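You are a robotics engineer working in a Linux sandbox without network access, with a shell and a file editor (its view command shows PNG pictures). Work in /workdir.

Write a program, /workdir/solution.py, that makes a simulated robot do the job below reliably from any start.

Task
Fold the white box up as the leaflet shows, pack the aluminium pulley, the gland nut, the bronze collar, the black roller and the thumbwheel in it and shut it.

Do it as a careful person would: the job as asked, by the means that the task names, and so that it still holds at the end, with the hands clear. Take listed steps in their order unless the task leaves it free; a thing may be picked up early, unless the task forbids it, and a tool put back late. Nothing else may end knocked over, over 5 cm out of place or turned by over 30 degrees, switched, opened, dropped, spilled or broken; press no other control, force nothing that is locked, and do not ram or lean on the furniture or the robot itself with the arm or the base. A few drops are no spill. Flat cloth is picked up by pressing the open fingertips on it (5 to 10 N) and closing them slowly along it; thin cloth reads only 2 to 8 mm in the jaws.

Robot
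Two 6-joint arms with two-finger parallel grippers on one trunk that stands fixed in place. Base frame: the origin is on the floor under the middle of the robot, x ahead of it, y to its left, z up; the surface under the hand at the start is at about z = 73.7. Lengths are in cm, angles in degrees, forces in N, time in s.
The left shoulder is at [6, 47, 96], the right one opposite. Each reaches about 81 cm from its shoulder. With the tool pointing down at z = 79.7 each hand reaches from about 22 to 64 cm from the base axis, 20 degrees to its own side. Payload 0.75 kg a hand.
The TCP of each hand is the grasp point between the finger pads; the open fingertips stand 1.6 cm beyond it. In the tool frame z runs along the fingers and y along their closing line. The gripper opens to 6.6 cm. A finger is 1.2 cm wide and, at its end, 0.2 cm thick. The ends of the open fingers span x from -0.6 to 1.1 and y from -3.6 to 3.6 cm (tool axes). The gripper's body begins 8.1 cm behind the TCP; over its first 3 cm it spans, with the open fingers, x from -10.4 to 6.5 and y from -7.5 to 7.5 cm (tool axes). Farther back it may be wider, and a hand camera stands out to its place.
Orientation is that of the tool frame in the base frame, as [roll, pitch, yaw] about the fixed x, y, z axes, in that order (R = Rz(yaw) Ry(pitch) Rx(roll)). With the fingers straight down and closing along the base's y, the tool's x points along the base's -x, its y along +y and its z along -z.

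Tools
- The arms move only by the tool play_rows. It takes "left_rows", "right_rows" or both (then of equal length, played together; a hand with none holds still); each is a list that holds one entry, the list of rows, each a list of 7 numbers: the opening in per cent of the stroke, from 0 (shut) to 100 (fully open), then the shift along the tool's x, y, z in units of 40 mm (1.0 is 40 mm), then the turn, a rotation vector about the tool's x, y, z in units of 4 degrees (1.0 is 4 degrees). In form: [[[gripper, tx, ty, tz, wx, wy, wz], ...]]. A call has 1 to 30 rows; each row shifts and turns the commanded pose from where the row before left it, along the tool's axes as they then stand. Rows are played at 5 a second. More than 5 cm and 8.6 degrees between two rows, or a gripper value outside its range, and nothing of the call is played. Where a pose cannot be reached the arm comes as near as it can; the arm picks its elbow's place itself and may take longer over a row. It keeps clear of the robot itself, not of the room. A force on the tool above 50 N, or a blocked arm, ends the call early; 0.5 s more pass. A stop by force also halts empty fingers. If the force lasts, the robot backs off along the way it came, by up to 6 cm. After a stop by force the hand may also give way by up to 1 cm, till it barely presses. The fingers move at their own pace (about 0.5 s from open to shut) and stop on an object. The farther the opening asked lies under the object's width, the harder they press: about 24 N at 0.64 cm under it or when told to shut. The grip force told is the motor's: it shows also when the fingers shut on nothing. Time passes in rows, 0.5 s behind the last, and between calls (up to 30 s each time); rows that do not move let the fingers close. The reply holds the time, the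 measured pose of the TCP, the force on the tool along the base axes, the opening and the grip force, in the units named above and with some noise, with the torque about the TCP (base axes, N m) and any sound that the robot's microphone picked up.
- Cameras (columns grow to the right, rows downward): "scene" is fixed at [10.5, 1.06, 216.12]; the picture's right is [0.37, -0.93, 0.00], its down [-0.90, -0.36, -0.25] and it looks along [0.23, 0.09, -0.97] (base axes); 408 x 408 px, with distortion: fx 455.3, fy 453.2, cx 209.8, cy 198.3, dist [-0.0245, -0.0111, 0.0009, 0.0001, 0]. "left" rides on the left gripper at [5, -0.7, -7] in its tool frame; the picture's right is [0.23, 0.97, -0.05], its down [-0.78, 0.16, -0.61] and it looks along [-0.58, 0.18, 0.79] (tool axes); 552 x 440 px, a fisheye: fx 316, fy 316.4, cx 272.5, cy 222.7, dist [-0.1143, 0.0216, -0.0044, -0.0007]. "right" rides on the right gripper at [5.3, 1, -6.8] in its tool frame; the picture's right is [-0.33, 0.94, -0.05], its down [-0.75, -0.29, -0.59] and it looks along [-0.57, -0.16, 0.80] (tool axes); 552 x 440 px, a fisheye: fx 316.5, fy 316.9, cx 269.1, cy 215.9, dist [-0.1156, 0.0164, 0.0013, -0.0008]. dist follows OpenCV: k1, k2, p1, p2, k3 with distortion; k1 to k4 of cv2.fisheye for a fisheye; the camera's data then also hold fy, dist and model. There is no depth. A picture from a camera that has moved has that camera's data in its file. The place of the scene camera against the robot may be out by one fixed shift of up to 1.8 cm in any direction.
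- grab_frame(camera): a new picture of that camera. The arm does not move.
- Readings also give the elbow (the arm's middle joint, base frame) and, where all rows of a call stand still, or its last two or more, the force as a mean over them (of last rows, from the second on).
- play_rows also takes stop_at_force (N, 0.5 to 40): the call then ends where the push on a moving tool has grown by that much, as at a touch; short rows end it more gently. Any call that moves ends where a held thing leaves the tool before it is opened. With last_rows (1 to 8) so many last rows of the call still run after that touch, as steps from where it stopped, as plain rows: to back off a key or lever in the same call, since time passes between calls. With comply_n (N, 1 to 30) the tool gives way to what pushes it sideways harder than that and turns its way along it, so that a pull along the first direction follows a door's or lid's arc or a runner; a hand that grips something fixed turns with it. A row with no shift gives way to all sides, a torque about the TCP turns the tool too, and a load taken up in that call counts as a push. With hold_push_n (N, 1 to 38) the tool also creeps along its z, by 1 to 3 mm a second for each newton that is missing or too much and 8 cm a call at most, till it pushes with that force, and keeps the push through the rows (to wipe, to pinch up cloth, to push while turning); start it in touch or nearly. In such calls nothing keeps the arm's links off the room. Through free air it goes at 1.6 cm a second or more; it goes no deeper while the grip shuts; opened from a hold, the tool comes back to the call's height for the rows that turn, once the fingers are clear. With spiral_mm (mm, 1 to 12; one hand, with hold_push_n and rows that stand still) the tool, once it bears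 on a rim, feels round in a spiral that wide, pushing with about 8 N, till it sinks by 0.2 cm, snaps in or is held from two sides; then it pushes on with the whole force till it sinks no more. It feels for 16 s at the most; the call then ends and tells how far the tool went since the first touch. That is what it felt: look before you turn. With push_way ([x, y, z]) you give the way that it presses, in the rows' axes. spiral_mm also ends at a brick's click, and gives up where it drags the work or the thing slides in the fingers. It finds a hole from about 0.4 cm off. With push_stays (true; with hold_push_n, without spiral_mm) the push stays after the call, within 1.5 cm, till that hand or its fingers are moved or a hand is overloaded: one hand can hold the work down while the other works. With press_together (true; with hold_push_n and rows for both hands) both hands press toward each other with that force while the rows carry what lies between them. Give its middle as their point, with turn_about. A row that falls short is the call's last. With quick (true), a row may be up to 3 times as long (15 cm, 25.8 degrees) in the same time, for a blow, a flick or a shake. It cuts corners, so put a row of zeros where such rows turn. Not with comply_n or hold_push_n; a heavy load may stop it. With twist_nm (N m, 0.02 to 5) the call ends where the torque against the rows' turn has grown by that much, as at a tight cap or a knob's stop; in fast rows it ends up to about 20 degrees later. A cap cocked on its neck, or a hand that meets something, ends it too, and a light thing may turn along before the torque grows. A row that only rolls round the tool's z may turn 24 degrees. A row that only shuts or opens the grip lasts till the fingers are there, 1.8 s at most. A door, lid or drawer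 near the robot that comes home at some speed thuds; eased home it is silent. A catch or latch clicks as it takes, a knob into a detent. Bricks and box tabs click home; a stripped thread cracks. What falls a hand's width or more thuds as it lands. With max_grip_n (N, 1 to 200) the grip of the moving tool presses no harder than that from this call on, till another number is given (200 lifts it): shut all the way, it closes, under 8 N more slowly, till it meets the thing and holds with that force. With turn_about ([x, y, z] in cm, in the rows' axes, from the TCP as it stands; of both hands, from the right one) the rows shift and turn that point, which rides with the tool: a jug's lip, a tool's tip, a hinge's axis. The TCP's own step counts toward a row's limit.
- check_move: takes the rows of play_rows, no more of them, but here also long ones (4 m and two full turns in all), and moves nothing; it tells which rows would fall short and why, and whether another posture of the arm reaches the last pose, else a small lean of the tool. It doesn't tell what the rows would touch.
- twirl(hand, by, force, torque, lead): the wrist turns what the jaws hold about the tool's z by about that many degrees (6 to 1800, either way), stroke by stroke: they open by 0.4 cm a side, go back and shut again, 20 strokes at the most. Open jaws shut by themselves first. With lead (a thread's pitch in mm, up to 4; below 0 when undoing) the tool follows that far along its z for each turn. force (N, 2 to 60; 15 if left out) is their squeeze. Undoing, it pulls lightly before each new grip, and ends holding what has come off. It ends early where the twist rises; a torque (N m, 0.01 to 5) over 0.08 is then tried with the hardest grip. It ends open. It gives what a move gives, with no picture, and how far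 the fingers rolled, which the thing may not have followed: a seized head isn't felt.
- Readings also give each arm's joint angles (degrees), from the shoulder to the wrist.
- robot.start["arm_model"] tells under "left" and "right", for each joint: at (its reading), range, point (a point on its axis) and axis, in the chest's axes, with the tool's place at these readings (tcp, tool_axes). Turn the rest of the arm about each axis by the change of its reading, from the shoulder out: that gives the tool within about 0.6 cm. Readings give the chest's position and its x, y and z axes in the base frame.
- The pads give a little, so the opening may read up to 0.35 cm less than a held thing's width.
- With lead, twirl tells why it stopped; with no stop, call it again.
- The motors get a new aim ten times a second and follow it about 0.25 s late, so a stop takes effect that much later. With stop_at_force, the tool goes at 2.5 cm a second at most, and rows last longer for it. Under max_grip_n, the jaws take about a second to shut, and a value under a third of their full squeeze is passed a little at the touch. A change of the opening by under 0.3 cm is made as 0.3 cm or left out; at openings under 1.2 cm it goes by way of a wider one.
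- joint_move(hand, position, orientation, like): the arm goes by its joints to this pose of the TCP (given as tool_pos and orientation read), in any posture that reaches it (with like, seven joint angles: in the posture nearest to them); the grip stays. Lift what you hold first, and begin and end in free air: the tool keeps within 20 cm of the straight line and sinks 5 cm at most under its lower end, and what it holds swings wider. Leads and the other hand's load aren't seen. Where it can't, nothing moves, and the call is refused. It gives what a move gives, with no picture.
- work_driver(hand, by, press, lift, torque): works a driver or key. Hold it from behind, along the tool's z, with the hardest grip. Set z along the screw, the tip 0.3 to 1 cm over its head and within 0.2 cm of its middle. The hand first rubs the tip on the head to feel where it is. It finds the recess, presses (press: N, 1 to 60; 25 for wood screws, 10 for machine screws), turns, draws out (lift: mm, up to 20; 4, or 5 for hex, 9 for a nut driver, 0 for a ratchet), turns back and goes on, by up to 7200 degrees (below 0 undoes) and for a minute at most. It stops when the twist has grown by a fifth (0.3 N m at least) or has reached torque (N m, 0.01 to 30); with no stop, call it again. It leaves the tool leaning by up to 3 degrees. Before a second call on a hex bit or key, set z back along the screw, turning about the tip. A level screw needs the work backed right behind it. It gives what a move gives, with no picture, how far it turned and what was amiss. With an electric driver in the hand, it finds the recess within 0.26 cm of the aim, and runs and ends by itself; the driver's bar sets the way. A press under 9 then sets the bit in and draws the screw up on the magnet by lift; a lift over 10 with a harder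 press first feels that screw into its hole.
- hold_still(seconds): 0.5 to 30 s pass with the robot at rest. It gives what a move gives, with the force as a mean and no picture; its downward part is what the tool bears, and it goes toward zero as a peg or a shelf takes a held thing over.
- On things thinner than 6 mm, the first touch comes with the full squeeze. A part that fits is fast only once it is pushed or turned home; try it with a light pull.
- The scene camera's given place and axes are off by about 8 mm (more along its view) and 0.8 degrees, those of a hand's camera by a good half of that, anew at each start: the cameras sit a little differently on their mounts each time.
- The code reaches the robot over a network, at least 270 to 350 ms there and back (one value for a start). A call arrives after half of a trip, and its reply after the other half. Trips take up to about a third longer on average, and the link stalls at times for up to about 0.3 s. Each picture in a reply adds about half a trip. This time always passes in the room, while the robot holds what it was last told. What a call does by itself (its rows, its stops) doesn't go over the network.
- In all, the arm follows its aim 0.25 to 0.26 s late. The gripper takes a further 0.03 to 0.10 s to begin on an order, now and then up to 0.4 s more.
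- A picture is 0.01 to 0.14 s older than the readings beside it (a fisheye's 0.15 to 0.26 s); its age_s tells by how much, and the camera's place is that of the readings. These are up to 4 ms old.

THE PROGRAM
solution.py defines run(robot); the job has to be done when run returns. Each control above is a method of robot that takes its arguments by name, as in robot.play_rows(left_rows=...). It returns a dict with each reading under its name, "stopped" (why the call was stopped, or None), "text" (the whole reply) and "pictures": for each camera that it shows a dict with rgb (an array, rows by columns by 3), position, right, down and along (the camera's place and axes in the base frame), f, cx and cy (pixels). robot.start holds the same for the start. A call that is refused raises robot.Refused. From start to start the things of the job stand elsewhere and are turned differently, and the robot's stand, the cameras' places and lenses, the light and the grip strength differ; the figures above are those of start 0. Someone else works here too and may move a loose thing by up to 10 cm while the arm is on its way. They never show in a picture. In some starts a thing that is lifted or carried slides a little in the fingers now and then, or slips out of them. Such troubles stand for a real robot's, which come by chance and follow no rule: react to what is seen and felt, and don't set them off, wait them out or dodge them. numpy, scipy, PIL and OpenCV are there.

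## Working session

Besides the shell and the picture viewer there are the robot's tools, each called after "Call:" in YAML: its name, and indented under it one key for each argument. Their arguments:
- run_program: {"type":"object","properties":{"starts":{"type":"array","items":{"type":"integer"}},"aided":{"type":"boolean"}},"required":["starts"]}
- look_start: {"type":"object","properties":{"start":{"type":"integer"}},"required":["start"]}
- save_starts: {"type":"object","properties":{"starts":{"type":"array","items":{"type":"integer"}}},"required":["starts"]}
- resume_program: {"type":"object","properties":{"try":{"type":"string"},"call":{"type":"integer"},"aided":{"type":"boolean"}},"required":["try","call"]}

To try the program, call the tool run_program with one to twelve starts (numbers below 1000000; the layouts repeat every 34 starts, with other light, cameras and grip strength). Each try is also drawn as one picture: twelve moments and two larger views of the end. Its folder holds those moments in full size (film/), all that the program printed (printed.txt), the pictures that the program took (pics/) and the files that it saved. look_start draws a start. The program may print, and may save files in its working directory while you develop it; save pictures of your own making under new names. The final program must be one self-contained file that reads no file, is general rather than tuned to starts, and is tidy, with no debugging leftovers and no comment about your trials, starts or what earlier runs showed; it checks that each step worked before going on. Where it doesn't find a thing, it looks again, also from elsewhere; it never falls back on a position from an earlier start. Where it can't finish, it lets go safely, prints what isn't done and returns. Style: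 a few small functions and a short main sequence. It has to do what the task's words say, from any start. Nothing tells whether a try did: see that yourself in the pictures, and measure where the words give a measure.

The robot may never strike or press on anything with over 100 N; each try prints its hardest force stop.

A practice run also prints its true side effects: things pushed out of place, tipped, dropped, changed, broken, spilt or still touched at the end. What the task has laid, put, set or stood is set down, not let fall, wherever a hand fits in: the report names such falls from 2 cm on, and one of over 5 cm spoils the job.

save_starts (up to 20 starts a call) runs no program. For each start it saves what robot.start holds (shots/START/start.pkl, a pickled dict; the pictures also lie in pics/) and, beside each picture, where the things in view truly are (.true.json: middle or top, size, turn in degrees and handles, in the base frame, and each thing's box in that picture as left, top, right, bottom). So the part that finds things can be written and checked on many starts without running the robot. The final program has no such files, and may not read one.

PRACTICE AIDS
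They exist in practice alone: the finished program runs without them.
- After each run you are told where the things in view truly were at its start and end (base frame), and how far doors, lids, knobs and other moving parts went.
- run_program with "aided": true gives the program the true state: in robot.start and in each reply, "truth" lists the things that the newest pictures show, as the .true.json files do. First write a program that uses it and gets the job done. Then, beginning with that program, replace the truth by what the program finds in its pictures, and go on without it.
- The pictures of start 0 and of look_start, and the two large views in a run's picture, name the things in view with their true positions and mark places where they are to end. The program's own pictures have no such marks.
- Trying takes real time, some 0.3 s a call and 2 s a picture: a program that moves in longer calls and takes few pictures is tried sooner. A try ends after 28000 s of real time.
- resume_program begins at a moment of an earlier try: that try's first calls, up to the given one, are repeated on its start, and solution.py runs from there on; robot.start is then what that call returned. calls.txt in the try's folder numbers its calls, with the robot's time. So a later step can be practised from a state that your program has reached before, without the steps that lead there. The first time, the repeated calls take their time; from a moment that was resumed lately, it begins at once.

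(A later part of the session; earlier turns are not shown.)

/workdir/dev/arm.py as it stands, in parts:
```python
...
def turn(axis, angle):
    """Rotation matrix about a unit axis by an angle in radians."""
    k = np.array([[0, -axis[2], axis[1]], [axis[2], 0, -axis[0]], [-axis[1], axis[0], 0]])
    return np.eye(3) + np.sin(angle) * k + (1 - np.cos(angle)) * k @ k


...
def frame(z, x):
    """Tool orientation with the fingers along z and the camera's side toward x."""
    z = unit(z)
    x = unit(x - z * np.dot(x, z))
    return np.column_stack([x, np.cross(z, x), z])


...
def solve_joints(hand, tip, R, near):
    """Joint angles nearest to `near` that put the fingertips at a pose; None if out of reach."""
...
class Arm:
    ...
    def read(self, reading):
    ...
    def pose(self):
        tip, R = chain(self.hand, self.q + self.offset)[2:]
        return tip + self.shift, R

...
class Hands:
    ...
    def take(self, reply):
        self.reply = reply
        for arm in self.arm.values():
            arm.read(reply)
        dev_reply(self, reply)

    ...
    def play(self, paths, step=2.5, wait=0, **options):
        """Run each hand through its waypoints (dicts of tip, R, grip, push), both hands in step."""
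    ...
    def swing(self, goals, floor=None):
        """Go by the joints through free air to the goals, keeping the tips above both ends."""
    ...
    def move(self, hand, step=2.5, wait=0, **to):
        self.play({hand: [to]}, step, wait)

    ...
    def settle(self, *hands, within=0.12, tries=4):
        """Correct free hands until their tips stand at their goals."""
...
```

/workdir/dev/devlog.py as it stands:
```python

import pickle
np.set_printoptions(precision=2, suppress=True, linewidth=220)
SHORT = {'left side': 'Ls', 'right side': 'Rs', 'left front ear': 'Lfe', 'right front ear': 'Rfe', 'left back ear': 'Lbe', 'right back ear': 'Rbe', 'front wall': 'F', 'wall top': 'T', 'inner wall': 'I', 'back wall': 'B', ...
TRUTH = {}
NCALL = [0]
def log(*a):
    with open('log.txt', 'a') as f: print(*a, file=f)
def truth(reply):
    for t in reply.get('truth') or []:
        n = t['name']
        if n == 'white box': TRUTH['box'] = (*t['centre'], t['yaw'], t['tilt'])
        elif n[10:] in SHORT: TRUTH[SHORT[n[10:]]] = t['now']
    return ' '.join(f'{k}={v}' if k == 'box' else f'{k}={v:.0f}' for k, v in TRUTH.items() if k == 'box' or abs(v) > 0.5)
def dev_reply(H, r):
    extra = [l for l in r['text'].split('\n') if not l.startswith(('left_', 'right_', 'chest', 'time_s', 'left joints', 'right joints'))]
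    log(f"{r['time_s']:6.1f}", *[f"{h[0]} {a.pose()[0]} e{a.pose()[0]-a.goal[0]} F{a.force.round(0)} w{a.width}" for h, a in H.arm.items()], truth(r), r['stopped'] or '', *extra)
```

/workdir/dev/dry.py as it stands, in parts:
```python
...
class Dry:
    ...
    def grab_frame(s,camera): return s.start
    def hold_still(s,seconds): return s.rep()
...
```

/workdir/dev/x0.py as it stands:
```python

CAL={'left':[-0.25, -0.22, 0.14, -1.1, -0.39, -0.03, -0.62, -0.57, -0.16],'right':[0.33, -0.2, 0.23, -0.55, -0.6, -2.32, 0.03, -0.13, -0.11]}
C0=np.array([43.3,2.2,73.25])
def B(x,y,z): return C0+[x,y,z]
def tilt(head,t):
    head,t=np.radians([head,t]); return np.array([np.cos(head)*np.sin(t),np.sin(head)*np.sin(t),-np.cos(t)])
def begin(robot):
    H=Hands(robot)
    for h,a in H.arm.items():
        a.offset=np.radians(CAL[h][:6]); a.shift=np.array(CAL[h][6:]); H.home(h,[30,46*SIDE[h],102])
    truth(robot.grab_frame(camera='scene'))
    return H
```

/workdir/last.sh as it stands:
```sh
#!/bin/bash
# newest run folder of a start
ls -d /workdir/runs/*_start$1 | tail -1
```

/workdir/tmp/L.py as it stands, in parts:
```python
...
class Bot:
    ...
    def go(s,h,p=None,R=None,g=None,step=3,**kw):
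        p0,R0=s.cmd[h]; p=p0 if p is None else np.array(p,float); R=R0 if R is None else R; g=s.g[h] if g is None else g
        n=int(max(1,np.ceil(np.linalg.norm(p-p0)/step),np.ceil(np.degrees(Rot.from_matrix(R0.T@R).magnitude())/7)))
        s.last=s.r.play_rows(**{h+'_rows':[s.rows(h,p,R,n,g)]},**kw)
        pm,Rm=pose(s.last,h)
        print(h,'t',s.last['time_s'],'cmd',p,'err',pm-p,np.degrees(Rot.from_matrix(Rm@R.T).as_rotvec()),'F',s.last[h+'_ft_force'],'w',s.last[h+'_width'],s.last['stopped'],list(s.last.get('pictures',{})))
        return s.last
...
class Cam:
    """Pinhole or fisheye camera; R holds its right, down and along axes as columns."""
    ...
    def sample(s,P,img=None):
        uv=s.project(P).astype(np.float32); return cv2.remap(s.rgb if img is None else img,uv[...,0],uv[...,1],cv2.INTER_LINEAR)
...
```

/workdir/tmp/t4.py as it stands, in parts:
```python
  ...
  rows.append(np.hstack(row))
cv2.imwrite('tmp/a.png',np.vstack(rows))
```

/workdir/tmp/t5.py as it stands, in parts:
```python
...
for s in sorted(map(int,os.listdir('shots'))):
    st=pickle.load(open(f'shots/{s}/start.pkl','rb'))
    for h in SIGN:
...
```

Call:
run_program:
  starts: [10]
  aided: true

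```text
start 10: the program ran to its end; ended at 53 s after 34 calls; force stops 0; side effects: sample box is still touched; picture: runs/008_start10/film.png
truly, at the start (base frame, cm): white box middle [43.3, 2.2, 73.2], turned 0.0 degrees; aluminium pulley middle [31.8, 33.6, 74.0], turned -11.0 degrees; white box inside top [43.3, 2.4, 73.4], turned 0.0 degrees; gland nut middle [35.7, -20.8, 74.0], turned 179.0 degrees; bronze collar middle [32.6, 43.3, 74.1], turned -45.0 degrees; black roller middle [51.7, -25.6, 74.0], turned 5.0 degrees; thumbwheel middle [51.8, -33.1, 73.9], turned -58.0 degrees; white box left front ear middle [30.5, -8.5, 73.2], turned to -0.0 degrees (shut 90.0, open 0.0); white box wall top middle [43.2, -11.4, 73.2], turned to -0.0 degrees (shut 90.0, open 0.0); white box inner wall middle [43.2, -14.2, 73.2], turned to -0.0 degrees (shut 90.0, open 0.0); white box front wall middle [43.2, -8.5, 73.2], turned to -0.0 degrees (shut 90.0, open 0.0); white box left side middle [30.6, 2.3, 73.2], turned to 0.0 degrees (shut 90.0, open 0.0); white box left back ear middle [30.7, 13.0, 73.2], turned to 0.0 degrees (shut 90.0, open 0.0); white box left lid wing middle [31.8, 23.5, 73.2], turned to 0.0 degrees (shut 90.0, open 0.0); white box back wall middle [43.4, 12.9, 73.2], turned to -0.0 degrees (shut 90.0, open 0.0); white box lid middle [43.4, 23.1, 73.2], turned to 0.0 degrees (shut 90.0, open 0.0)
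truly, at the end (base frame, cm): white box middle [44.1, 1.5, 73.2], turned 0.0 degrees; aluminium pulley middle [31.8, 33.6, 74.0], turned -11.0 degrees; white box inside top [44.1, 1.7, 73.4], turned 0.0 degrees; gland nut middle [35.7, -20.8, 74.0], turned 179.0 degrees; bronze collar middle [32.6, 43.3, 74.1], turned -45.0 degrees; black roller middle [51.7, -25.6, 74.0], turned 5.0 degrees; thumbwheel middle [51.8, -33.1, 73.9], turned -58.0 degrees; white box back wall middle [44.1, 12.3, 73.2], turned to 0.0 degrees (shut 90.0, open 0.0); white box lid middle [44.2, 22.5, 73.2], turned to -0.0 degrees (shut 90.0, open 0.0); white box left back ear middle [31.4, 12.3, 73.2], turned to 0.0 degrees (shut 90.0, open 0.0); white box right back ear middle [56.8, 12.2, 73.2], turned to 0.0 degrees (shut 90.0, open 0.0); white box left side middle [31.4, 1.6, 73.2], turned to 0.0 degrees (shut 90.0, open 0.0); white box right side middle [56.8, 1.5, 73.2], turned to 0.0 degrees (shut 90.0, open 0.0); white box left front ear middle [31.3, -9.1, 73.2], turned to -0.0 degrees (shut 90.0, open 0.0); white box left lid wing middle [32.5, 22.9, 73.2], turned to 0.0 degrees (shut 90.0, open 0.0); white box right lid wing middle [55.9, 22.7, 73.2], turned to 0.0 degrees (shut 90.0, open 0.0)
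truly, parts that move: white box left front ear turns from 90 (shut) to 0 (open) degrees: -0 at the start, -0 to -0 on the way, -0 at the end; white box wall top turns from 90 (shut) to 0 (open) degrees: -0 at the start, -0 to -0 on the way, -0 at the end; white box inner wall turns from 90 (shut) to 0 (open) degrees: -0 at the start, -0 to -0 on the way, -0 at the end; white box front wall turns from 90 (shut) to 0 (open) degrees: -0 at the start, -0 to -0 on the way, -0 at the end; white box left side turns from 90 (shut) to 0 (open) degrees: 0 at the start, 0 to 0 on the way, 0 at the end; white box left back ear turns from 90 (shut) to 0 (open) degrees: 0 at the start, 0 to 0 on the way, 0 at the end; white box left lid wing turns from 90 (shut) to 0 (open) degrees: 0 at the start, 0 to 0 on the way, 0 at the end; white box back wall turns from 90 (shut) to 0 (open) degrees: -0 at the start, -0 to -0 on the way, 0 at the end
```

```bash
cd /workdir && cat $(./last.sh 10)/log.txt | sed 's/box=(43.3, 2.2, 73.2, -\?0.0, 0)//; s/  */ /g; s/\[ /[/g'
```

```text
 1.8 l [29.25 45.78 99.94] e[-3.1 32.03 -3.51] F[7. -2. 2.] w6.6 r [32.84 -12.11 97.95] e[0.07 -0. -0.01] F[2. 3. 1.] w6.6 
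 3.8 l [29.23 45.79 99.91] e[-0.02 0. -0.03] F[7. -2. 2.] w6.6 r [29.89 -46.08 99.94] e[-2.88 -33.97 1.98] F[7. 1. 4.] w6.6 
 11.1 l [42.91 21.47 88.38] e[-0.39 11.27 9.13] F[-8. 4. 1.] w0.0 r [39.19 -19.36 88.83] e[12.09 -18.56 9.58] F[-6. -9. -0.] w0.0 
 14.8 l [43.67 11.37 80.76] e[0.37 1.17 1.51] F[-5. 4. 3.] w0.0 r [30.08 -3.46 81.13] e[2.98 -2.66 1.88] F[-2. -9. 3.] w0.0 right hand out of reach, approached as far as the arm can: row 14 (row 14: the arm would meet the robot's body; short by 1.0 cm and 4.0 degrees)
 15.8 l [43.17 10.63 79.43] e[-0.13 0.43 0.18] F[-7. 7. 5.] w0.0 r [30.1 -3.39 81.13] e[3. -2.59 1.88] F[-1. -6. 2.] w0.0 right hand out of reach, approached as far as the arm can: row 1 (row 1: the arm would meet the robot's body; short by 3.5 cm and 5.0 degrees)
 16.9 l [43.27 10.26 79.27] e[-0.03 0.06 0.02] F[-7. 5. 3.] w0.0 r [30.1 -3.39 81.13] e[3. -2.59 1.88] F[-0. -6. 4.] w0.0 right hand out of reach, approached as far as the arm can: row 1 (row 1: the arm would meet the robot's body; short by 3.5 cm and 5.0 degrees)
 17.9 l [43.28 10.25 79.28] e[-0.02 0.05 0.03] F[-7. 6. 3.] w0.0 r [30.1 -3.39 81.13] e[3. -2.59 1.88] F[-1. -6. 4.] w0.0 right hand out of reach, approached as far as the arm can: row 1 (row 1: the arm would meet the robot's body; short by 3.5 cm and 5.0 degrees)
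 18.9 l [43.28 10.24 79.28] e[-0.02 0.04 0.03] F[-6. 6. 4.] w0.0 r [30.1 -3.39 81.13] e[3. -2.59 1.88] F[-1. -6. 3.] w0.0 right hand out of reach, approached as far as the arm can: row 1 (row 1: the arm would meet the robot's body; short by 3.6 cm and 5.0 degrees)
 19.9 l [43.17 10.37 77.44] e[-0.13 0.17 3.59] F[2. -1. 4.] w0.0 r [30.1 -3.39 81.13] e[3. -2.59 7.48] F[0. -6. 3.] w0.0 right hand out of reach, approached as far as the arm can: row 1 (row 1: the arm would meet the robot's body; short by 2.0 cm and 1.0 degrees)
 21.0 l [42.81 10.75 74.29] e[-0.49 0.55 0.44] F[-1. 1. 3.] w0.0 r [30.1 -3.39 81.13] e[3. -2.59 7.48] F[-1. -5. 4.] w0.0 right hand out of reach, approached as far as the arm can: row 1 (row 1: the arm would meet the robot's body; short by 3.5 cm and 4.0 degrees)
 22.0 l [42.74 10.69 73.6 ] e[-0.56 0.49 -0.25] F[-6. 7. 5.] w0.0 r [30.1 -3.39 81.13] e[3. -2.59 7.48] F[-0. -6. 3.] w0.0 right hand out of reach, approached as far as the arm can: row 1 (row 1: the arm would meet the robot's body; short by 3.5 cm and 4.0 degrees)
 23.1 l [43.23 10.31 73.75] e[-0.07 0.11 -0.1 ] F[-6. 6. 4.] w0.0 r [30.1 -3.39 81.13] e[3. -2.59 7.48] F[0. -6. 3.] w0.0 right hand out of reach, approached as far as the arm can: row 1 (row 1: the arm would meet the robot's body; short by 3.5 cm and 4.0 degrees)
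 24.1 l [43.36 10.21 73.77] e[0.06 0.01 -0.08] F[-6. 5. 5.] w0.0 r [30.1 -3.39 81.13] e[3. -2.59 7.48] F[-1. -6. 4.] w0.0 right hand out of reach, approached as far as the arm can: row 1 (row 1: the arm would meet the robot's body; short by 3.4 cm and 4.0 degrees)
press
 25.2 l [43.34 10.2 73.66] e[0.04 -0. -0.04] F[-6. 5. 4.] w0.0 r [30.1 -3.38 81.13] e[3. -2.58 7.9 ] F[-1. -6. 3.] w0.0 right hand out of reach, approached as far as the arm can: row 1 (row 1: the arm would meet the robot's body; short by 0.4 cm and 0.0 degrees)
 26.6 l [43.4 10.15 73.51] e[0.1 -0.05 0.26] F[-4. 4. 7.] w0.0 r [30.1 -3.32 81.13] e[3. -2.52 8.08] F[0. -5. 4.] w0.0 box=(43.4, 2.1, 73.2, 0.0, 0) 
 28.0 l [43.61 10. 73.48] e[0.31 -0.2 0.68] F[-7. 7. 11.] w0.0 r [30.1 -3.33 81.13] e[3. -2.53 8.26] F[-0. -4. 3.] w0.0 box=(43.6, 1.9, 73.2, 0.0, 0) 
 29.4 l [43.78 9.88 73.5 ] e[0.48 -0.32 1.15] F[-6. 4. 14.] w0.0 r [30.1 -3.33 81.13] e[3. -2.53 8.44] F[-0. -5. 4.] w0.0 box=(43.8, 1.8, 73.2, 0.0, 0) 
 30.8 l [44.05 9.64 73.49] e[0.75 -0.56 1.74] F[-5. 5. 18.] w0.0 r [30.1 -3.33 81.13] e[3. -2.53 8.68] F[-0. -5. 4.] w0.0 box=(44.0, 1.6, 73.2, 0.0, 0) 
slide
 32.7 l [44.07 9.64 73.49] e[0.77 -0.56 1.74] F[-5. 4. 18.] w0.0 r [30.2 -3.36 81.12] e[2.5 -2.56 8.57] F[-1. -2. -2.] w0.0 box=(44.0, 1.6, 73.2, 0.0, 0) 
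 34.1 l [44.07 9.63 73.49] e[0.77 -0.57 1.74] F[-4. 4. 18.] w0.0 r [30.55 -3.54 80.87] e[2.25 -2.74 8.32] F[2. 11. -5.] w0.0 box=(44.0, 1.6, 73.2, 0.0, 0) 
 35.5 l [44.08 9.63 73.48] e[0.78 -0.57 1.73] F[-4. 4. 18.] w0.0 r [30.92 -3.68 81.02] e[2.02 -2.88 8.47] F[2. 12. -5.] w0.0 box=(44.1, 1.6, 73.2, 0.0, 0) 
 36.9 l [44.09 9.62 73.48] e[0.79 -0.58 1.73] F[-5. 4. 18.] w0.0 r [31.39 -3.91 81.29] e[1.89 -3.11 8.74] F[1. 12. -6.] w0.0 box=(44.1, 1.6, 73.2, 0.0, 0) 
 38.4 l [44.09 9.62 73.48] e[0.79 -0.58 1.73] F[-5. 4. 18.] w0.0 r [31.71 -3.96 81.44] e[1.61 -3.16 8.89] F[2. 11. -6.] w0.0 box=(44.1, 1.6, 73.2, 0.0, 0) 
lift
 40.2 l [44.09 9.62 73.48] e[0.79 -0.58 1.73] F[-4. 4. 17.] w0.0 r [31.39 -3.41 82.77] e[1.73 -2.61 9.22] F[1. -2. -6.] w0.0 box=(44.1, 1.6, 73.2, 0.0, 0) 
 41.5 l [44.09 9.62 73.48] e[0.79 -0.58 1.73] F[-4. 3. 18.] w0.0 r [31.48 -3.14 83.73] e[1.71 -2.34 9.57] F[0. 2. -5.] w0.0 box=(44.1, 1.6, 73.2, 0.0, 0) 
 42.7 l [44.1 9.62 73.48] e[0.8 -0.58 1.73] F[-4. 4. 18.] w0.0 r [31.67 -2.89 84.28] e[1.69 -2.09 9.55] F[-0. -1. -6.] w0.0 box=(44.1, 1.6, 73.2, 0.0, 0) 
 43.9 l [44.1 9.62 73.48] e[0.8 -0.58 1.73] F[-5. 4. 17.] w0.0 r [31.75 -2.7 84.89] e[1.47 -1.9 9.63] F[0. -0. -6.] w0.0 box=(44.1, 1.6, 73.2, 0.0, 0) 
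 45.1 l [44.1 9.62 73.48] e[0.8 -0.58 1.73] F[-4. 4. 18.] w0.0 r [32.09 -2.05 85.77] e[1.42 -1.25 10.04] F[-1. -1. -5.] w0.0 box=(44.1, 1.6, 73.2, 0.0, 0) 
 46.8 l [44.11 9.62 73.48] e[0.81 -0.58 1.73] F[-5. 4. 17.] w0.0 r [29.13 -0.66 85.56] e[2.83 0.14 9.31] F[-1. -12. 1.] w0.0 box=(44.1, 1.5, 73.2, 0.0, 0) 
 52.6 l [44.09 9.62 73.46] e[0.79 -0.58 1.71] F[-4. 4. 18.] w0.0 r [29.16 -0.69 85.55] e[2.86 0.11 9.3 ] F[-1. -12. 2.] w0.0 box=(44.1, 1.5, 73.2, 0.0, 0) 
```

```bash
cd /workdir && cat > tmp/t7.py <<'E'
from L import *
import os,json
# plate's front edge: score lines (x,z) by dark->bright step in scene pictures
xs=np.arange(12,26,.25); zs=np.arange(74,90,.5); S=np.zeros((len(xs),len(zs))); ys=np.linspace(-25,25,40)
for s in sorted(map(int,os.listdir('shots'))):
    st=pickle.load(open(f'shots/{s}/start.pkl','rb')); c=Cam(st['pictures']['scene']); im=c.rgb.astype(np.float32); sat=cv2.GaussianBlur((im.max(2)-im.min(2))/(im.max(2)+5)+(im.max(2)>130)*.3,(0,0),1.5).astype(np.float32)
    for j,z in enumerate(zs):
        X,Y=np.meshgrid(xs,ys,indexing='ij'); P=np.stack([X,Y,0*X+z],-1)
        S[:,j]+=np.median(c.sample(P+[1.5,0,0],sat)-c.sample(P-[1.5,0,0],sat),1)
for j in range(0,len(zs),3): print(zs[j],xs[S[:,j].argmax()],S[:,j].max().round(2),end=' | ')
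# rectified overview
T=[]
for s in range(34):
    st=pickle.load(open(f'shots/{s}/start.pkl','rb')); c=Cam(st['pictures']['scene'])
    X,Y=np.meshgrid(np.arange(85,10,-.45),np.arange(60,-60,-.45),indexing='ij'); im=c.sample(np.stack([X,Y,0*X+74],-1))[...,::-1].copy()
    for x in (20,30,60): cv2.line(im,(0,int((85-x)/.45)),(400,int((85-x)/.45)),(255,0,0))
    cv2.line(im,(133,0),(133,200),(255,0,0)); cv2.putText(im,str(s),(3,15),0,.5,(0,255,255),2); T.append(im)
T+=[im*0]*2
cv2.imwrite('tmp/a.png',np.vstack([np.hstack(T[i:i+6]) for i in range(0,36,6)]))
E
python3 tmp/t7.py
```

```text
74.0 19.0 8.36 | 75.5 18.75 8.64 | 77.0 18.5 8.82 | 78.5 18.5 8.99 | 80.0 18.5 9.07 | 81.5 18.25 9.15 | 83.0 18.0 9.17 | 84.5 18.0 9.27 | 86.0 17.75 9.28 | 87.5 17.75 9.21 | 89.0 17.5 9.0 | 
```

View /workdir/tmp/a.png

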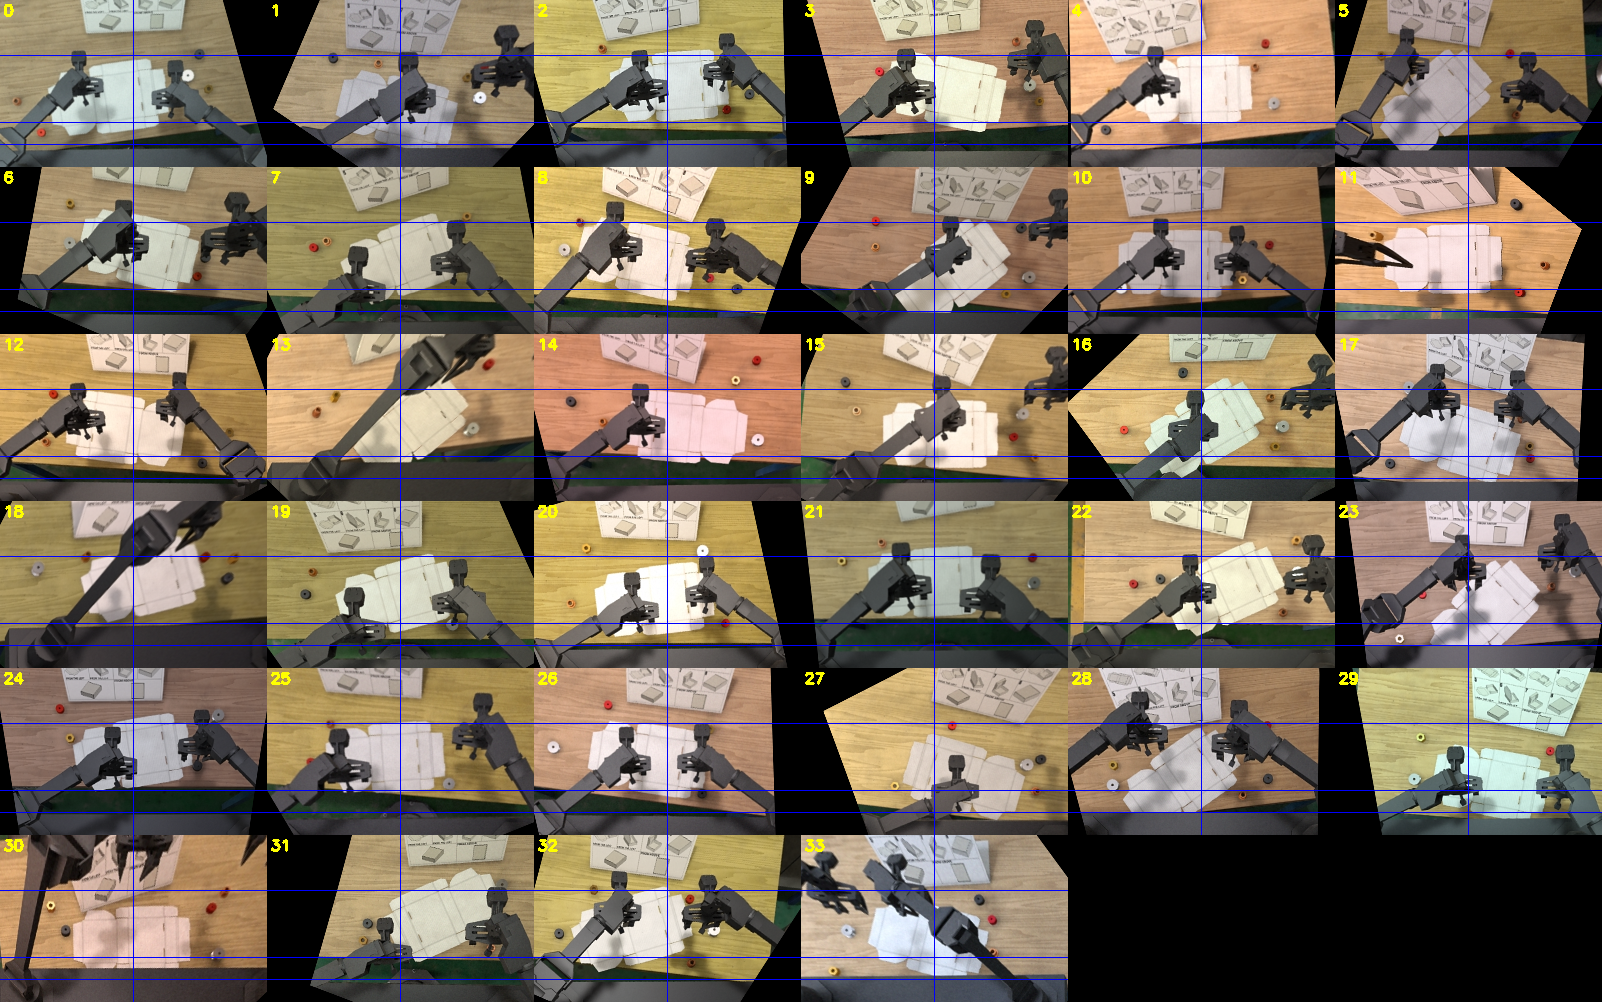

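```bash
cd /workdir
python3 - <<'E'
s=open('dev/devlog.py').read()
i=s.index('def dev_reply')
s=s[:i]+'''LAST = ['']
ORIGIN = np.zeros(3)
def vec(v, d=2): return '[' + ' '.join(f'{x:.{d}f}' for x in v) + ']'
def dev_reply(H, r):
    extra = [l[:130] for l in r['text'].split('\\n') if not l.startswith(('left_', 'right_', 'chest', 'time_s', 'left joints', 'right joints'))]
    t = truth(r); parts = []
    for h, a in H.arm.items():
        p = a.pose()[0]
        if np.linalg.norm(p - getattr(a, 'shown', 0)) > 0.1 or a.goal is not getattr(a, 'shown_goal', 0):
            parts.append(f"{h[0]}{vec(p-ORIGIN)} e{vec(p-a.goal[0])} F{vec(a.force,0)} w{a.width:.1f}"); a.shown = p; a.shown_goal = a.goal
    log(f"{r['time_s']:.0f}", *parts, t if t != LAST[0] else '', r['stopped'] or '', *extra); LAST[0] = t
'''
open('dev/devlog.py','w').write(s)
s=open('dev/x0.py').read()+'ORIGIN[:]=C0\n'
open('dev/x0.py','w').write(s)
E
cat > dev/e4.py <<'E'
def run(robot):
    H=begin(robot)
    H.swing({'left':dict(tip=B(0,-8,4),R=frame(tilt(-70,35),-X),grip=0),'right':dict(tip=B(0,-20,4),R=frame(tilt(90,45),-X),grip=0)})
    H.play({'left':[dict(tip=B(0,-10,0.7))],'right':[dict(tip=B(0,-19.8,0.4))]})
    H.settle('left','right')
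    log('press')
    H.play({'left':[dict(tip=B(0,-10,0.2),push=-10*Z)],'right':[dict(tip=B(0,-19.8,-.05),push=-3*Z)]},wait=2)
    log('slide')
    for y in (-19,-18.4,-17.8,-17.2):
        H.move('right',tip=B(0,y,-0.05),step=.3)
    robot.grab_frame(camera='right')
    log('lift')
    for a in (5,15,25,35,45,60):
        H.move('right',tip=B(0,-13.6-3.6*np.cos(np.radians(a)),3.6*np.sin(np.radians(a))),step=.4,push=0*Z)
    robot.grab_frame(camera='right')
    H.move('right',tip=B(0,-21,3))
    H.take(robot.hold_still(seconds=5))
    log('far side')
    H.play({'left':[dict(tip=B(0,-10,3),push=0*Z),dict(tip=B(5,6,0.7))],'right':[dict(tip=B(0,-21,8)),dict(tip=B(10,-15,8))]})
    H.move('left',tip=B(5,6,0.2),push=-10*Z)
    R=turn(Y,np.radians(12))@frame(tilt(90,40),-Y); f=R[:,1]*np.sign(R[0,1])*3.3
    low=R[:,0]*0.49*-np.sign(R[2,0]); f=f+low
    H.move('right',tip=B(16,-6,2)-f,R=R,grip=100); H.move('right',tip=B(16,-6,.3)-f); H.settle('right')
    H.move('right',tip=B(16,-6,-.15)-f,push=-2*Z)
    for x in (15,14,13): H.move('right',tip=B(x,-6,-.15)-f,step=.4)
    robot.grab_frame(camera='right')
    for z in (.2,.6,1,1.4): H.move('right',tip=B(13,-6,z)-f,step=.4,push=0*Z)
    robot.grab_frame(camera='right')
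    H.move('right',tip=B(16.5,-6,2)-f)
    H.take(robot.hold_still(seconds=5))
E
cat dev/arm.py dev/devlog.py dev/x0.py dev/e4.py > solution.py; python3 dev/dry.py
```

```text
Traceback (most recent call last):
  File "/workdir/dev/dry.py", line 23, in <module>
    os.chdir('/workdir/tmp'); d=Dry(); G['run'](d); print('ok',d.t)
                                       ~~~~~~~~^^^
  File "/workdir/solution.py", line 267, in run
    H.move('right',tip=B(16,-6,2)-f,R=R,grip=100); H.move('right',tip=B(16,-6,.3)-f); H.settle('right')
    ~~~~~~^^^^^^^^^^^^^^^^^^^^^^^^^^^^^^^^^^^^^^^
  File "/workdir/solution.py", line 185, in move
    self.play({hand: [to]}, step, wait)
    ~~~~~~~~~^^^^^^^^^^^^^^^^^^^^^^^^^^
  File "/workdir/solution.py", line 164, in play
    rows[h] += self.arm[h].rows_to(p + t * shift, R @ rotmat(t * spin), grip, push + t * more)
               ~~~~~~~~~~~~~~~~~~~^^^^^^^^^^^^^^^^^^^^^^^^^^^^^^^^^^^^^^^^^^^^^^^^^^^^^^^^^^^^
  File "/workdir/solution.py", line 113, in rows_to
    q = self.joints_for(tip, R)
  File "/workdir/solution.py", line 108, in joints_for
    raise Stuck(f'the {self.hand} hand cannot reach {np.round(tip, 1)}')
<run_path>.Stuck: the right hand cannot reach [55.4 -5.8 77.5]
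```

```bash
cd /workdir && sed -i 's/np.radians(12))@frame(tilt(90,40)/np.radians(8))@frame(tilt(90,50)/; s/,-6,/,-7,/g' dev/e4.py && cat dev/arm.py dev/devlog.py dev/x0.py dev/e4.py > solution.py; python3 dev/dry.py 2>&1 | tail -3
```

```text
  File "/workdir/solution.py", line 108, in joints_for
    raise Stuck(f'the {self.hand} hand cannot reach {np.round(tip, 1)}')
<run_path>.Stuck: the right hand cannot reach [55.9 -5.1 76.5]
```

```bash
cd /workdir && sed -i "s/H.move('right',tip=B(16,-7,2)-f,R=R,grip=100)/H.swing({'right':dict(tip=B(16,-7,4)-f,R=R,grip=100)})/; s/frame(tilt(90,50)/frame(tilt(90,43)/" dev/e4.py && cat dev/arm.py dev/devlog.py dev/x0.py dev/e4.py > solution.py; python3 dev/dry.py 2>&1 | tail -3
```

```text
  File "/workdir/solution.py", line 108, in joints_for
    raise Stuck(f'the {self.hand} hand cannot reach {np.round(tip, 1)}')
<run_path>.Stuck: the right hand cannot reach [56.1 -4.4 78. ]
```

```bash
cd /workdir && python3 -c "
from solution import *
for lean,t,y in((8,43,-7),(8,43,-11),(4,43,-7),(0,43,-7),(8,47,-7)):
  R=turn(Y,np.radians(lean))@frame(tilt(90,t),-Y); q=solve_joints('right',B(12.7,y,0),R,np.zeros(6)); print(R[:,2],q if q is None else np.degrees(q))
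"; sed -i "s/np.radians(8))@frame(tilt(90,43)/np.radians(4))@frame(tilt(90,45)/" dev/e4.py && cat dev/arm.py dev/devlog.py dev/x0.py dev/e4.py > solution.py; python3 dev/dry.py 2>&1 | tail -3
```

```text
[-0.1   0.68 -0.72] [ 27.94  74.83  32.75  46.31  64.04 -76.98]
[-0.1   0.68 -0.72] [ 24.41  68.32  46.32  48.85  61.71 -85.33]
[-0.05  0.68 -0.73] [ 28.46  70.69  41.11  47.42  57.92 -82.56]
[ 0.    0.68 -0.73] [ 28.99  67.57  47.57  48.83  52.42 -87.75]
[-0.09  0.73 -0.68] [ 27.08  73.67  37.26  52.03  61.75 -82.44]
  File "/workdir/solution.py", line 108, in joints_for
    raise Stuck(f'the {self.hand} hand cannot reach {np.round(tip, 1)}')
<run_path>.Stuck: the right hand cannot reach [56.  -4.5 76. ]
```

```bash
cd /workdir && python3 - <<'E'
s=open('dev/e4.py').read()
s=s[:s.index("    log('far side')")]+'''    log('near side')
    H.play({'left':[dict(tip=B(0,-10,3),push=0*Z),dict(tip=B(-4,6,0.7))],'right':[dict(tip=B(0,-21,8)),dict(tip=B(-8,-15,8))]})
    H.move('left',tip=B(-4,6,0.2),push=-10*Z)
    R=turn(Y,np.radians(-12))@frame(tilt(90,15),-Y); f=-R[:,1]*np.sign(R[0,1])*3.3
    low=R[:,0]*0.49*-np.sign(R[2,0]); f=f+low
    H.swing({'right':dict(tip=B(-16,-2,4)-f,R=R,grip=100)}); H.move('right',tip=B(-16,-2,.3)-f); H.settle('right')
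    H.move('right',tip=B(-16,-2,-.15)-f,push=-2*Z)
    for x in (15,14,13): H.move('right',tip=B(-x,-2,-.15)-f,step=.4)
    robot.grab_frame(camera='right')
    for z in (.2,.6,1,1.4): H.move('right',tip=B(-13,-2,z)-f,step=.4,push=0*Z)
    robot.grab_frame(camera='right')
    H.move('right',tip=B(-16.5,-2,2)-f)
    H.take(robot.hold_still(seconds=5))
'''
open('dev/e4.py','w').write(s)
E
cat dev/arm.py dev/devlog.py dev/x0.py dev/e4.py > solution.py; python3 dev/dry.py 2>&1 | tail -3
```

```text
ok 35
```

Call:
run_program:
  starts: [10]
  aided: true

```text
start 10: the program ran to its end; ended at 70 s after 43 calls; force stops 0; side effects: sample box is still touched; picture: runs/009_start10/film.png
truly, at the start (base frame, cm): white box middle [43.3, 2.2, 73.2], turned 0.0 degrees; aluminium pulley middle [31.8, 33.6, 74.0], turned -11.0 degrees; white box inside top [43.3, 2.4, 73.4], turned 0.0 degrees; gland nut middle [35.7, -20.8, 74.0], turned 179.0 degrees; bronze collar middle [32.6, 43.3, 74.1], turned -45.0 degrees; black roller middle [51.7, -25.6, 74.0], turned 5.0 degrees; thumbwheel middle [51.8, -33.1, 73.9], turned -58.0 degrees; white box left front ear middle [30.5, -8.5, 73.2], turned to -0.0 degrees (shut 90.0, open 0.0); white box wall top middle [43.2, -11.4, 73.2], turned to -0.0 degrees (shut 90.0, open 0.0); white box inner wall middle [43.2, -14.2, 73.2], turned to -0.0 degrees (shut 90.0, open 0.0); white box front wall middle [43.2, -8.5, 73.2], turned to -0.0 degrees (shut 90.0, open 0.0); white box left side middle [30.6, 2.3, 73.2], turned to 0.0 degrees (shut 90.0, open 0.0); white box left back ear middle [30.7, 13.0, 73.2], turned to 0.0 degrees (shut 90.0, open 0.0); white box left lid wing middle [31.8, 23.5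, 73.2], turned to 0.0 degrees (shut 90.0, open 0.0); white box back wall middle [43.4, 12.9, 73.2], turned to -0.0 degrees (shut 90.0, open 0.0); white box lid middle [43.4, 23.1, 73.2], turned to 0.0 degrees (shut 90.0, open 0.0)
truly, at the end (base frame, cm): white box middle [44.6, 3.2, 73.2], turned 3.0 degrees; aluminium pulley middle [31.7, 33.6, 74.0], turned -11.0 degrees; white box inside top [44.6, 3.4, 73.4], turned 3.0 degrees; gland nut middle [35.7, -20.8, 74.0], turned 179.0 degrees; bronze collar middle [32.6, 43.3, 74.1], turned -45.0 degrees; black roller middle [51.7, -25.6, 74.0], turned 5.0 degrees; thumbwheel middle [51.8, -33.1, 73.9], turned -58.0 degrees; white box left side middle [31.9, 2.5, 73.3], turned to 1.3 degrees (shut 90.0, open 0.0); white box back wall middle [44.0, 13.9, 73.2], turned to 0.0 degrees (shut 90.0, open 0.0); white box left back ear middle [31.3, 13.2, 73.3], turned to 0.0 degrees (shut 90.0, open 0.0); white box left front ear middle [32.6, -8.2, 73.3], turned to 0.0 degrees (shut 90.0, open 0.0); white box lid middle [43.4, 24.1, 73.2], turned to -0.0 degrees (shut 90.0, open 0.0); white box left lid wing middle [31.7, 23.8, 73.2], turned to 0.0 degrees (shut 90.0, open 0.0); white box right back ear middle [56.7, 14.6, 73.2], turned to 0.0 degrees (shut 90.0, open 0.0); white box front wall middle [45.3, -7.5, 73.2], turned to 0.0 degrees (shut 90.0, open 0.0); white box right side middle [57.3, 4.0, 73.2], turned to 0.0 degrees (shut 90.0, open 0.0)
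truly, parts that move: white box left front ear turns from 90 (shut) to 0 (open) degrees: -0 at the start, -0 to -0 on the way, 0 at the end; white box wall top turns from 90 (shut) to 0 (open) degrees: -0 at the start, -0 to 0.1 on the way, 0.1 at the end; white box inner wall turns from 90 (shut) to 0 (open) degrees: -0 at the start, -0.1 to -0 on the way, -0.1 at the end; white box front wall turns from 90 (shut) to 0 (open) degrees: -0 at the start, -0 to -0 on the way, 0 at the end; white box left side turns from 90 (shut) to 0 (open) degrees: 0 at the start, 0 to 1.3 on the way, 1.3 at the end; white box left back ear turns from 90 (shut) to 0 (open) degrees: 0 at the start, 0 to 0 on the way, 0 at the end; white box left lid wing turns from 90 (shut) to 0 (open) degrees: 0 at the start, 0 to 0 on the way, 0 at the end; white box back wall turns from 90 (shut) to 0 (open) degrees: -0 at the start, -0 to -0 on the way, 0 at the end
```

```bash
cd /workdir && cat $(./last.sh 10)/log.txt
```

```text
2 l[-14.06 43.59 26.66] e[-3.11 32.03 -3.54] F[7 -2 2] w6.6 r[-10.46 -14.31 24.70] e[0.07 -0.00 -0.01] F[2 3 1] w6.6 box=(43.3, 2.2, 73.2, 0.0, 0) 
4 l[-14.11 43.58 26.66] e[-0.05 -0.01 -0.00] F[7 -2 2] w6.6 r[-13.41 -48.34 26.67] e[-2.88 -34.04 1.96] F[7 1 4] w6.6  
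10 l[-0.10 -8.22 4.11] e[-0.10 -0.22 0.11] F[-8 10 4] w0.0 r[0.02 -19.98 4.05] e[0.02 0.02 0.05] F[-7 -4 4] w0.0  
11 l[0.09 -10.13 0.82] e[0.09 -0.13 0.12] F[-9 11 5] w0.0 r[0.06 -19.79 0.38] e[0.06 0.01 -0.02] F[-7 -3 5] w0.0  
12 l[-0.02 -10.13 0.71] e[-0.02 -0.13 0.01] F[1 -1 5] w0.0  
13 l[-0.14 -9.91 0.50] e[-0.14 0.09 -0.20] F[10 -14 -7] w0.0  
14 l[0.04 -9.97 0.77] e[0.04 0.03 0.07] F[-1 -1 -6] w0.0  
press
16 l[0.09 -9.93 0.25] e[0.09 0.07 0.05] F[-7 8 10] w0.0 r[-0.06 -19.84 -0.09] e[-0.06 -0.04 -0.04] F[-7 -4 8] w0.0 box=(43.4, 2.2, 73.2, 0.0, 0) 
slide
18 r[0.25 -19.55 -0.10] e[0.25 -0.55 -0.05] F[-8 -7 7] w0.0  
19 r[0.40 -19.09 -0.08] e[0.40 -0.69 -0.03] F[-7 -5 5] w0.0  
20 l[0.36 -9.70 0.23] e[0.36 0.30 0.03] F[-6 8 11] w0.0 r[0.79 -18.77 -0.09] e[0.79 -0.97 -0.04] F[-8 -9 8] w0.0 box=(43.6, 2.4, 73.2, 0.0, 0) 
22 l[0.64 -9.50 0.21] e[0.64 0.50 0.01] F[-7 10 13] w0.0 r[1.00 -18.57 -0.10] e[1.00 -1.37 -0.05] F[-7 -11 10] w0.0 box=(43.8, 2.6, 73.2, 0.0, 0) 
lift
23 r[0.82 -18.47 0.13] e[0.82 -1.28 -0.19] F[8 0 -7] w0.0  
24 r[-0.05 -16.98 1.02] e[-0.05 0.10 0.09] F[7 3 -8] w0.0  
26 r[-0.00 -16.99 1.54] e[-0.00 -0.12 0.02] F[4 2 -8] w0.0  
27 r[0.11 -16.52 2.12] e[0.11 0.02 0.06] F[-2 -1 -6] w0.0  
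28 r[0.04 -16.16 2.60] e[0.04 -0.02 0.05] F[-1 -2 -7] w0.0  
29 r[0.09 -15.47 3.14] e[0.09 -0.07 0.02] F[-0 -2 -7] w0.0  
31 r[0.15 -21.01 3.04] e[0.15 -0.01 0.04] F[9 4 -7] w0.0  
37  
near side
40 l[-4.00 5.98 0.71] e[0.00 -0.02 0.01] F[7 -6 -7] w0.0 r[-7.99 -15.04 8.03] e[0.01 -0.04 0.03] F[9 4 -5] w0.0 box=(43.7, 2.8, 73.2, 0.0, 0) 
41 l[-4.02 6.06 0.24] e[-0.02 0.06 0.04] F[-6 4 13] w0.0 box=(43.8, 2.8, 73.2, 0.0, 0) 
47 r[-12.85 -1.39 4.92] e[-0.05 0.13 0.11] F[-4 -10 2] w6.6  
48 r[-12.89 -1.42 1.23] e[-0.09 0.11 0.12] F[0 -1 4] w6.6  
49 r[-12.66 -1.46 1.11] e[0.14 0.07 -0.00] F[1 2 4] w6.6  
50 r[-12.73 -1.67 1.07] e[0.07 -0.14 -0.04] F[6 10 -6] w6.6 box=(43.8, 2.7, 73.2, 0.0, 0) 
52 r[-12.81 -1.65 1.06] e[-0.01 -0.12 -0.05] F[5 10 -6] w6.6  
52 r[-12.86 -1.47 1.20] e[-0.06 0.05 0.09] F[6 12 -6] w6.6  
54 r[-12.94 -1.49 0.68] e[-0.14 0.03 0.02] F[-1 -5 8] w6.5  
55 r[-12.39 -1.40 0.66] e[-0.59 0.13 0.00] F[-7 -10 6] w6.6 box=(43.8, 2.8, 73.2, 0.0, 0) 
56 r[-11.53 -1.30 0.68] e[-0.73 0.23 0.02] F[-8 -10 6] w6.6 box=(43.9, 2.8, 73.2, 0.0, 0) 
58 l[-3.69 6.19 0.24] e[0.31 0.19 0.04] F[-3 3 12] w0.0 r[-10.96 -1.11 0.70] e[-1.16 0.41 0.04] F[-10 -12 7] w6.6 box=(44.3, 3.0, 73.2, 2.0, 0) 
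59 l[-3.58 6.24 0.24] e[0.42 0.24 0.04] F[-2 3 10] w0.0 r[-10.61 -1.39 0.78] e[-0.81 0.13 -0.23] F[-0 5 -8] w6.6 box=(44.5, 3.2, 73.2, 3.0, 0) Ls=1 
60 r[-9.81 -1.46 1.47] e[-0.01 0.07 0.06] F[4 8 -5] w6.6 box=(44.6, 3.2, 73.2, 3.0, 0) Ls=1 
62 r[-9.82 -1.60 1.81] e[-0.02 -0.07 0.00] F[2 6 -6] w6.6  
63 r[-9.79 -1.59 2.16] e[0.01 -0.07 -0.05] F[4 7 -7] w6.6  
64 r[-13.51 -1.28 2.95] e[-0.21 0.24 0.14] F[6 12 -5] w6.6  
70  
```

```bash
cd /workdir && python3 - <<'E'
s=open('dev/devlog.py').read()
s+='''    with open('rec.pkl', 'ab') as f:
        pickle.dump(dict(t=r['time_s'], truth=dict(TRUTH), **{h: dict(q=a.q, cmd=a.command, aim=a.aim, lean=a.lean.copy(), push=a.push, pose=a.pose(), goal=a.goal, F=a.force, M=r[h + '_wrist_torque'], w=a.width, gf=r[h + '_grip_force']) for h, a in H.arm.items()}), f)
'''
open('dev/devlog.py','w').write(s)
E
cat >> dev/x0.py <<'E'
def BR(): return turn(Z,np.radians(TRUTH['box'][3]))
def T(x,y,z): return np.array([*TRUTH['box'][:2],C0[2]])+BR()@[x,y,z]
def hook(inward,lean,xside,side=0):
    """orientation and offset of the outer finger's inner edge"""
    along=np.cross(Z,inward); along*=np.sign(along@xside)
    R=frame(inward*np.sin(np.radians(lean))-Z*np.cos(np.radians(lean)),along)
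    return R,-R[:,1]*np.sign(R[:,1]@inward)*3.3
def arc(hinge,inward,r,a): return hinge-inward*r*np.cos(np.radians(a))+Z*r*np.sin(np.radians(a))
def hold(H,p,f=18):
    H.play({'left':[dict(tip=H.arm['left'].goal[0]+2*Z,push=0*Z),dict(tip=p+2*Z),dict(tip=p+.6*Z)]}); H.move('left',tip=p+.2*Z,push=-f*Z)
def pry(H,robot,edge,inw,lean,xside,key,forces):
    h='right'
    for F in forces:
        inward=BR()@inw; R,f=hook(inward,lean,xside); e=T(*edge,0); z0=(-.15+.19*np.sin(np.radians(lean)))*Z
        log('pry',key,F)
        H.play({h:[dict(tip=e-inward*.8+2*Z-f,R=R,grip=100,push=0*Z),dict(tip=e-inward*.8+.4*Z-f)]})
        H.move(h,tip=e-inward*.7+z0-f,push=-2.5*Z)
        H.play({h:[dict(tip=e+z0-f,push=-2.5*Z+inward*3),dict(push=-2*Z+inward*F)],'left':[{},dict(push=-18*Z-inward*F*.5)]},step=.3)
        H.move(h,tip=H.arm[h].goal[0]+.5*Z,push=inward*F,step=.2)
        H.move(h,tip=H.arm[h].goal[0]+.8*Z,push=inward*F,step=.2)
        H.play({h:[dict(push=0*Z),dict(tip=H.arm[h].goal[0]-inward)],'left':[dict(push=-18*Z),{}]})
        if TRUTH.get(key,0)>5: break
def fold(H,robot,edge,inw,lean,xside,L,r,angles):
    h='right'; inward=BR()@inw; R,f=hook(inward,lean,xside); e=T(*edge,0); hinge=e+inward*L
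    log('under')
    H.move(h,tip=e-inward*.8+.1*Z-f,R=R); H.move(h,tip=hinge-inward*r-f,step=.4); a0=0
    for a in angles:
        log('fold',a)
        H.play({h:[dict(tip=arc(hinge,inward,r,t)-f) for t in np.linspace(a0,a,12)]},wait=2); a0=max(0,a-85)
        H.play({h:[dict(tip=arc(hinge,inward,r,t)-f) for t in np.linspace(a,a0,8)]}); H.take(robot.hold_still(seconds=4))
    H.move(h,tip=e-inward*1.5+2*Z-f); H.move(h,tip=e-inward*1.5+10*Z-f)
E
cat > dev/e4.py <<'E'
def run(robot):
    H=begin(robot)
    R,f=hook(X,18,-Y)
    H.swing({'left':dict(tip=B(-3,5,4),R=frame(tilt(-100,42),-Y*0+X*.0+tilt(80,90)),grip=0),'right':dict(tip=B(-16,-4,4)-f,R=R)})
    hold(H,T(-2,2,0))
    pry(H,robot,(-15.27,-3),X,18,-Y,'Ls',(6,9,12)); robot.grab_frame(camera='left')
    if TRUTH.get('Ls',9)>5: fold(H,robot,(-15.27,-3),X,18,-Y,5.1,4.0,(45,90,130))
    robot.grab_frame(camera='left')
    R,f=hook(Y,35,-X)
    H.move('right',tip=H.arm['right'].goal[0]+3*Z); H.swing({'right':dict(tip=T(0,-20,6)-f,R=R)})
    hold(H,T(0,-3,0))
    pry(H,robot,(0,-18.85),Y,35,-X,'F',(4,7,10)); robot.grab_frame(camera='left')
    H.take(robot.hold_still(seconds=25))
E
cat dev/arm.py dev/devlog.py dev/x0.py dev/e4.py > solution.py; sed -i "s/^os.chdir/G['TRUTH']['box']=(43.3,2.2,73.2,0,0); os.chdir/" dev/dry.py; python3 dev/dry.py 2>&1 | tail -3
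```

```text
ok 53
```

Call:
run_program:
  starts: [10]
  aided: true

```text
start 10: the program ran to its end; ended at 104 s after 50 calls; force stops 0; side effects: sample box is still touched; picture: runs/010_start10/film.png
truly, at the start (base frame, cm): white box middle [43.3, 2.2, 73.2], turned 0.0 degrees; aluminium pulley middle [31.8, 33.6, 74.0], turned -11.0 degrees; white box inside top [43.3, 2.4, 73.4], turned 0.0 degrees; gland nut middle [35.7, -20.8, 74.0], turned 179.0 degrees; bronze collar middle [32.6, 43.3, 74.1], turned -45.0 degrees; black roller middle [51.7, -25.6, 74.0], turned 5.0 degrees; thumbwheel middle [51.8, -33.1, 73.9], turned -58.0 degrees; white box left front ear middle [30.5, -8.5, 73.2], turned to -0.0 degrees (shut 90.0, open 0.0); white box wall top middle [43.2, -11.4, 73.2], turned to -0.0 degrees (shut 90.0, open 0.0); white box inner wall middle [43.2, -14.2, 73.2], turned to -0.0 degrees (shut 90.0, open 0.0); white box front wall middle [43.2, -8.5, 73.2], turned to -0.0 degrees (shut 90.0, open 0.0); white box left side middle [30.6, 2.3, 73.2], turned to 0.0 degrees (shut 90.0, open 0.0); white box left back ear middle [30.7, 13.0, 73.2], turned to 0.0 degrees (shut 90.0, open 0.0); white box left lid wing middle [31.8, 23.5, 73.2], turned to 0.0 degrees (shut 90.0, open 0.0); white box back wall middle [43.4, 12.9, 73.2], turned to -0.0 degrees (shut 90.0, open 0.0); white box lid middle [43.4, 23.1, 73.2], turned to 0.0 degrees (shut 90.0, open 0.0)
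truly, at the end (base frame, cm): white box middle [43.3, 2.2, 73.2], turned 0.0 degrees; aluminium pulley middle [31.7, 33.7, 74.0], turned -10.0 degrees; white box inside top [43.3, 2.4, 73.4], turned 0.0 degrees; gland nut middle [35.7, -20.8, 74.0], turned 179.0 degrees; bronze collar middle [32.6, 43.3, 74.1], turned -45.0 degrees; black roller middle [51.7, -25.6, 74.0], turned 5.0 degrees; white box inner wall middle [43.4, -14.2, 73.3], turned to 0.9 degrees (shut 90.0, open 0.0); white box wall top middle [43.4, -11.4, 73.2], turned to 0.8 degrees (shut 90.0, open 0.0); white box front wall middle [43.4, -8.5, 73.2], turned to 0.0 degrees (shut 90.0, open 0.0); white box right side middle [56.0, 2.3, 73.2], turned to 0.0 degrees (shut 90.0, open 0.0); white box back wall middle [43.3, 13.0, 73.2], turned to 0.0 degrees (shut 90.0, open 0.0); white box left side middle [30.6, 2.2, 73.2], turned to 0.4 degrees (shut 90.0, open 0.0); white box right front ear middle [56.1, -8.4, 73.2], turned to 0.0 degrees (shut 90.0, open 0.0); white box left front ear middle [30.7, -8.6, 73.2], turned to 0.0 degrees (shut 90.0, open 0.0); white box right back ear middle [56.0, 13.0, 73.2], turned to 0.0 degrees (shut 90.0, open 0.0); white box left back ear middle [30.6, 12.9, 73.2], turned to 0.0 degrees (shut 90.0, open 0.0)
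truly, parts that move: white box left front ear turns from 90 (shut) to 0 (open) degrees: -0 at the start, -0 to -0 on the way, 0 at the end; white box wall top turns from 90 (shut) to 0 (open) degrees: -0 at the start, -0 to 5.6 on the way, 0.8 at the end; white box inner wall turns from 90 (shut) to 0 (open) degrees: -0 at the start, -0 to 4.7 on the way, 0.9 at the end; white box front wall turns from 90 (shut) to 0 (open) degrees: -0 at the start, -0 to 11.4 on the way, 0 at the end; white box left side turns from 90 (shut) to 0 (open) degrees: 0 at the start, 0 to 3.5 on the way, 0.4 at the end; white box left back ear turns from 90 (shut) to 0 (open) degrees: 0 at the start, 0 to 0 on the way, 0 at the end; white box left lid wing turns from 90 (shut) to 0 (open) degrees: 0 at the start, 0 to 0 on the way, 0 at the end; white box back wall turns from 90 (shut) to 0 (open) degrees: -0 at the start, -0 to -0 on the way, 0 at the end
```

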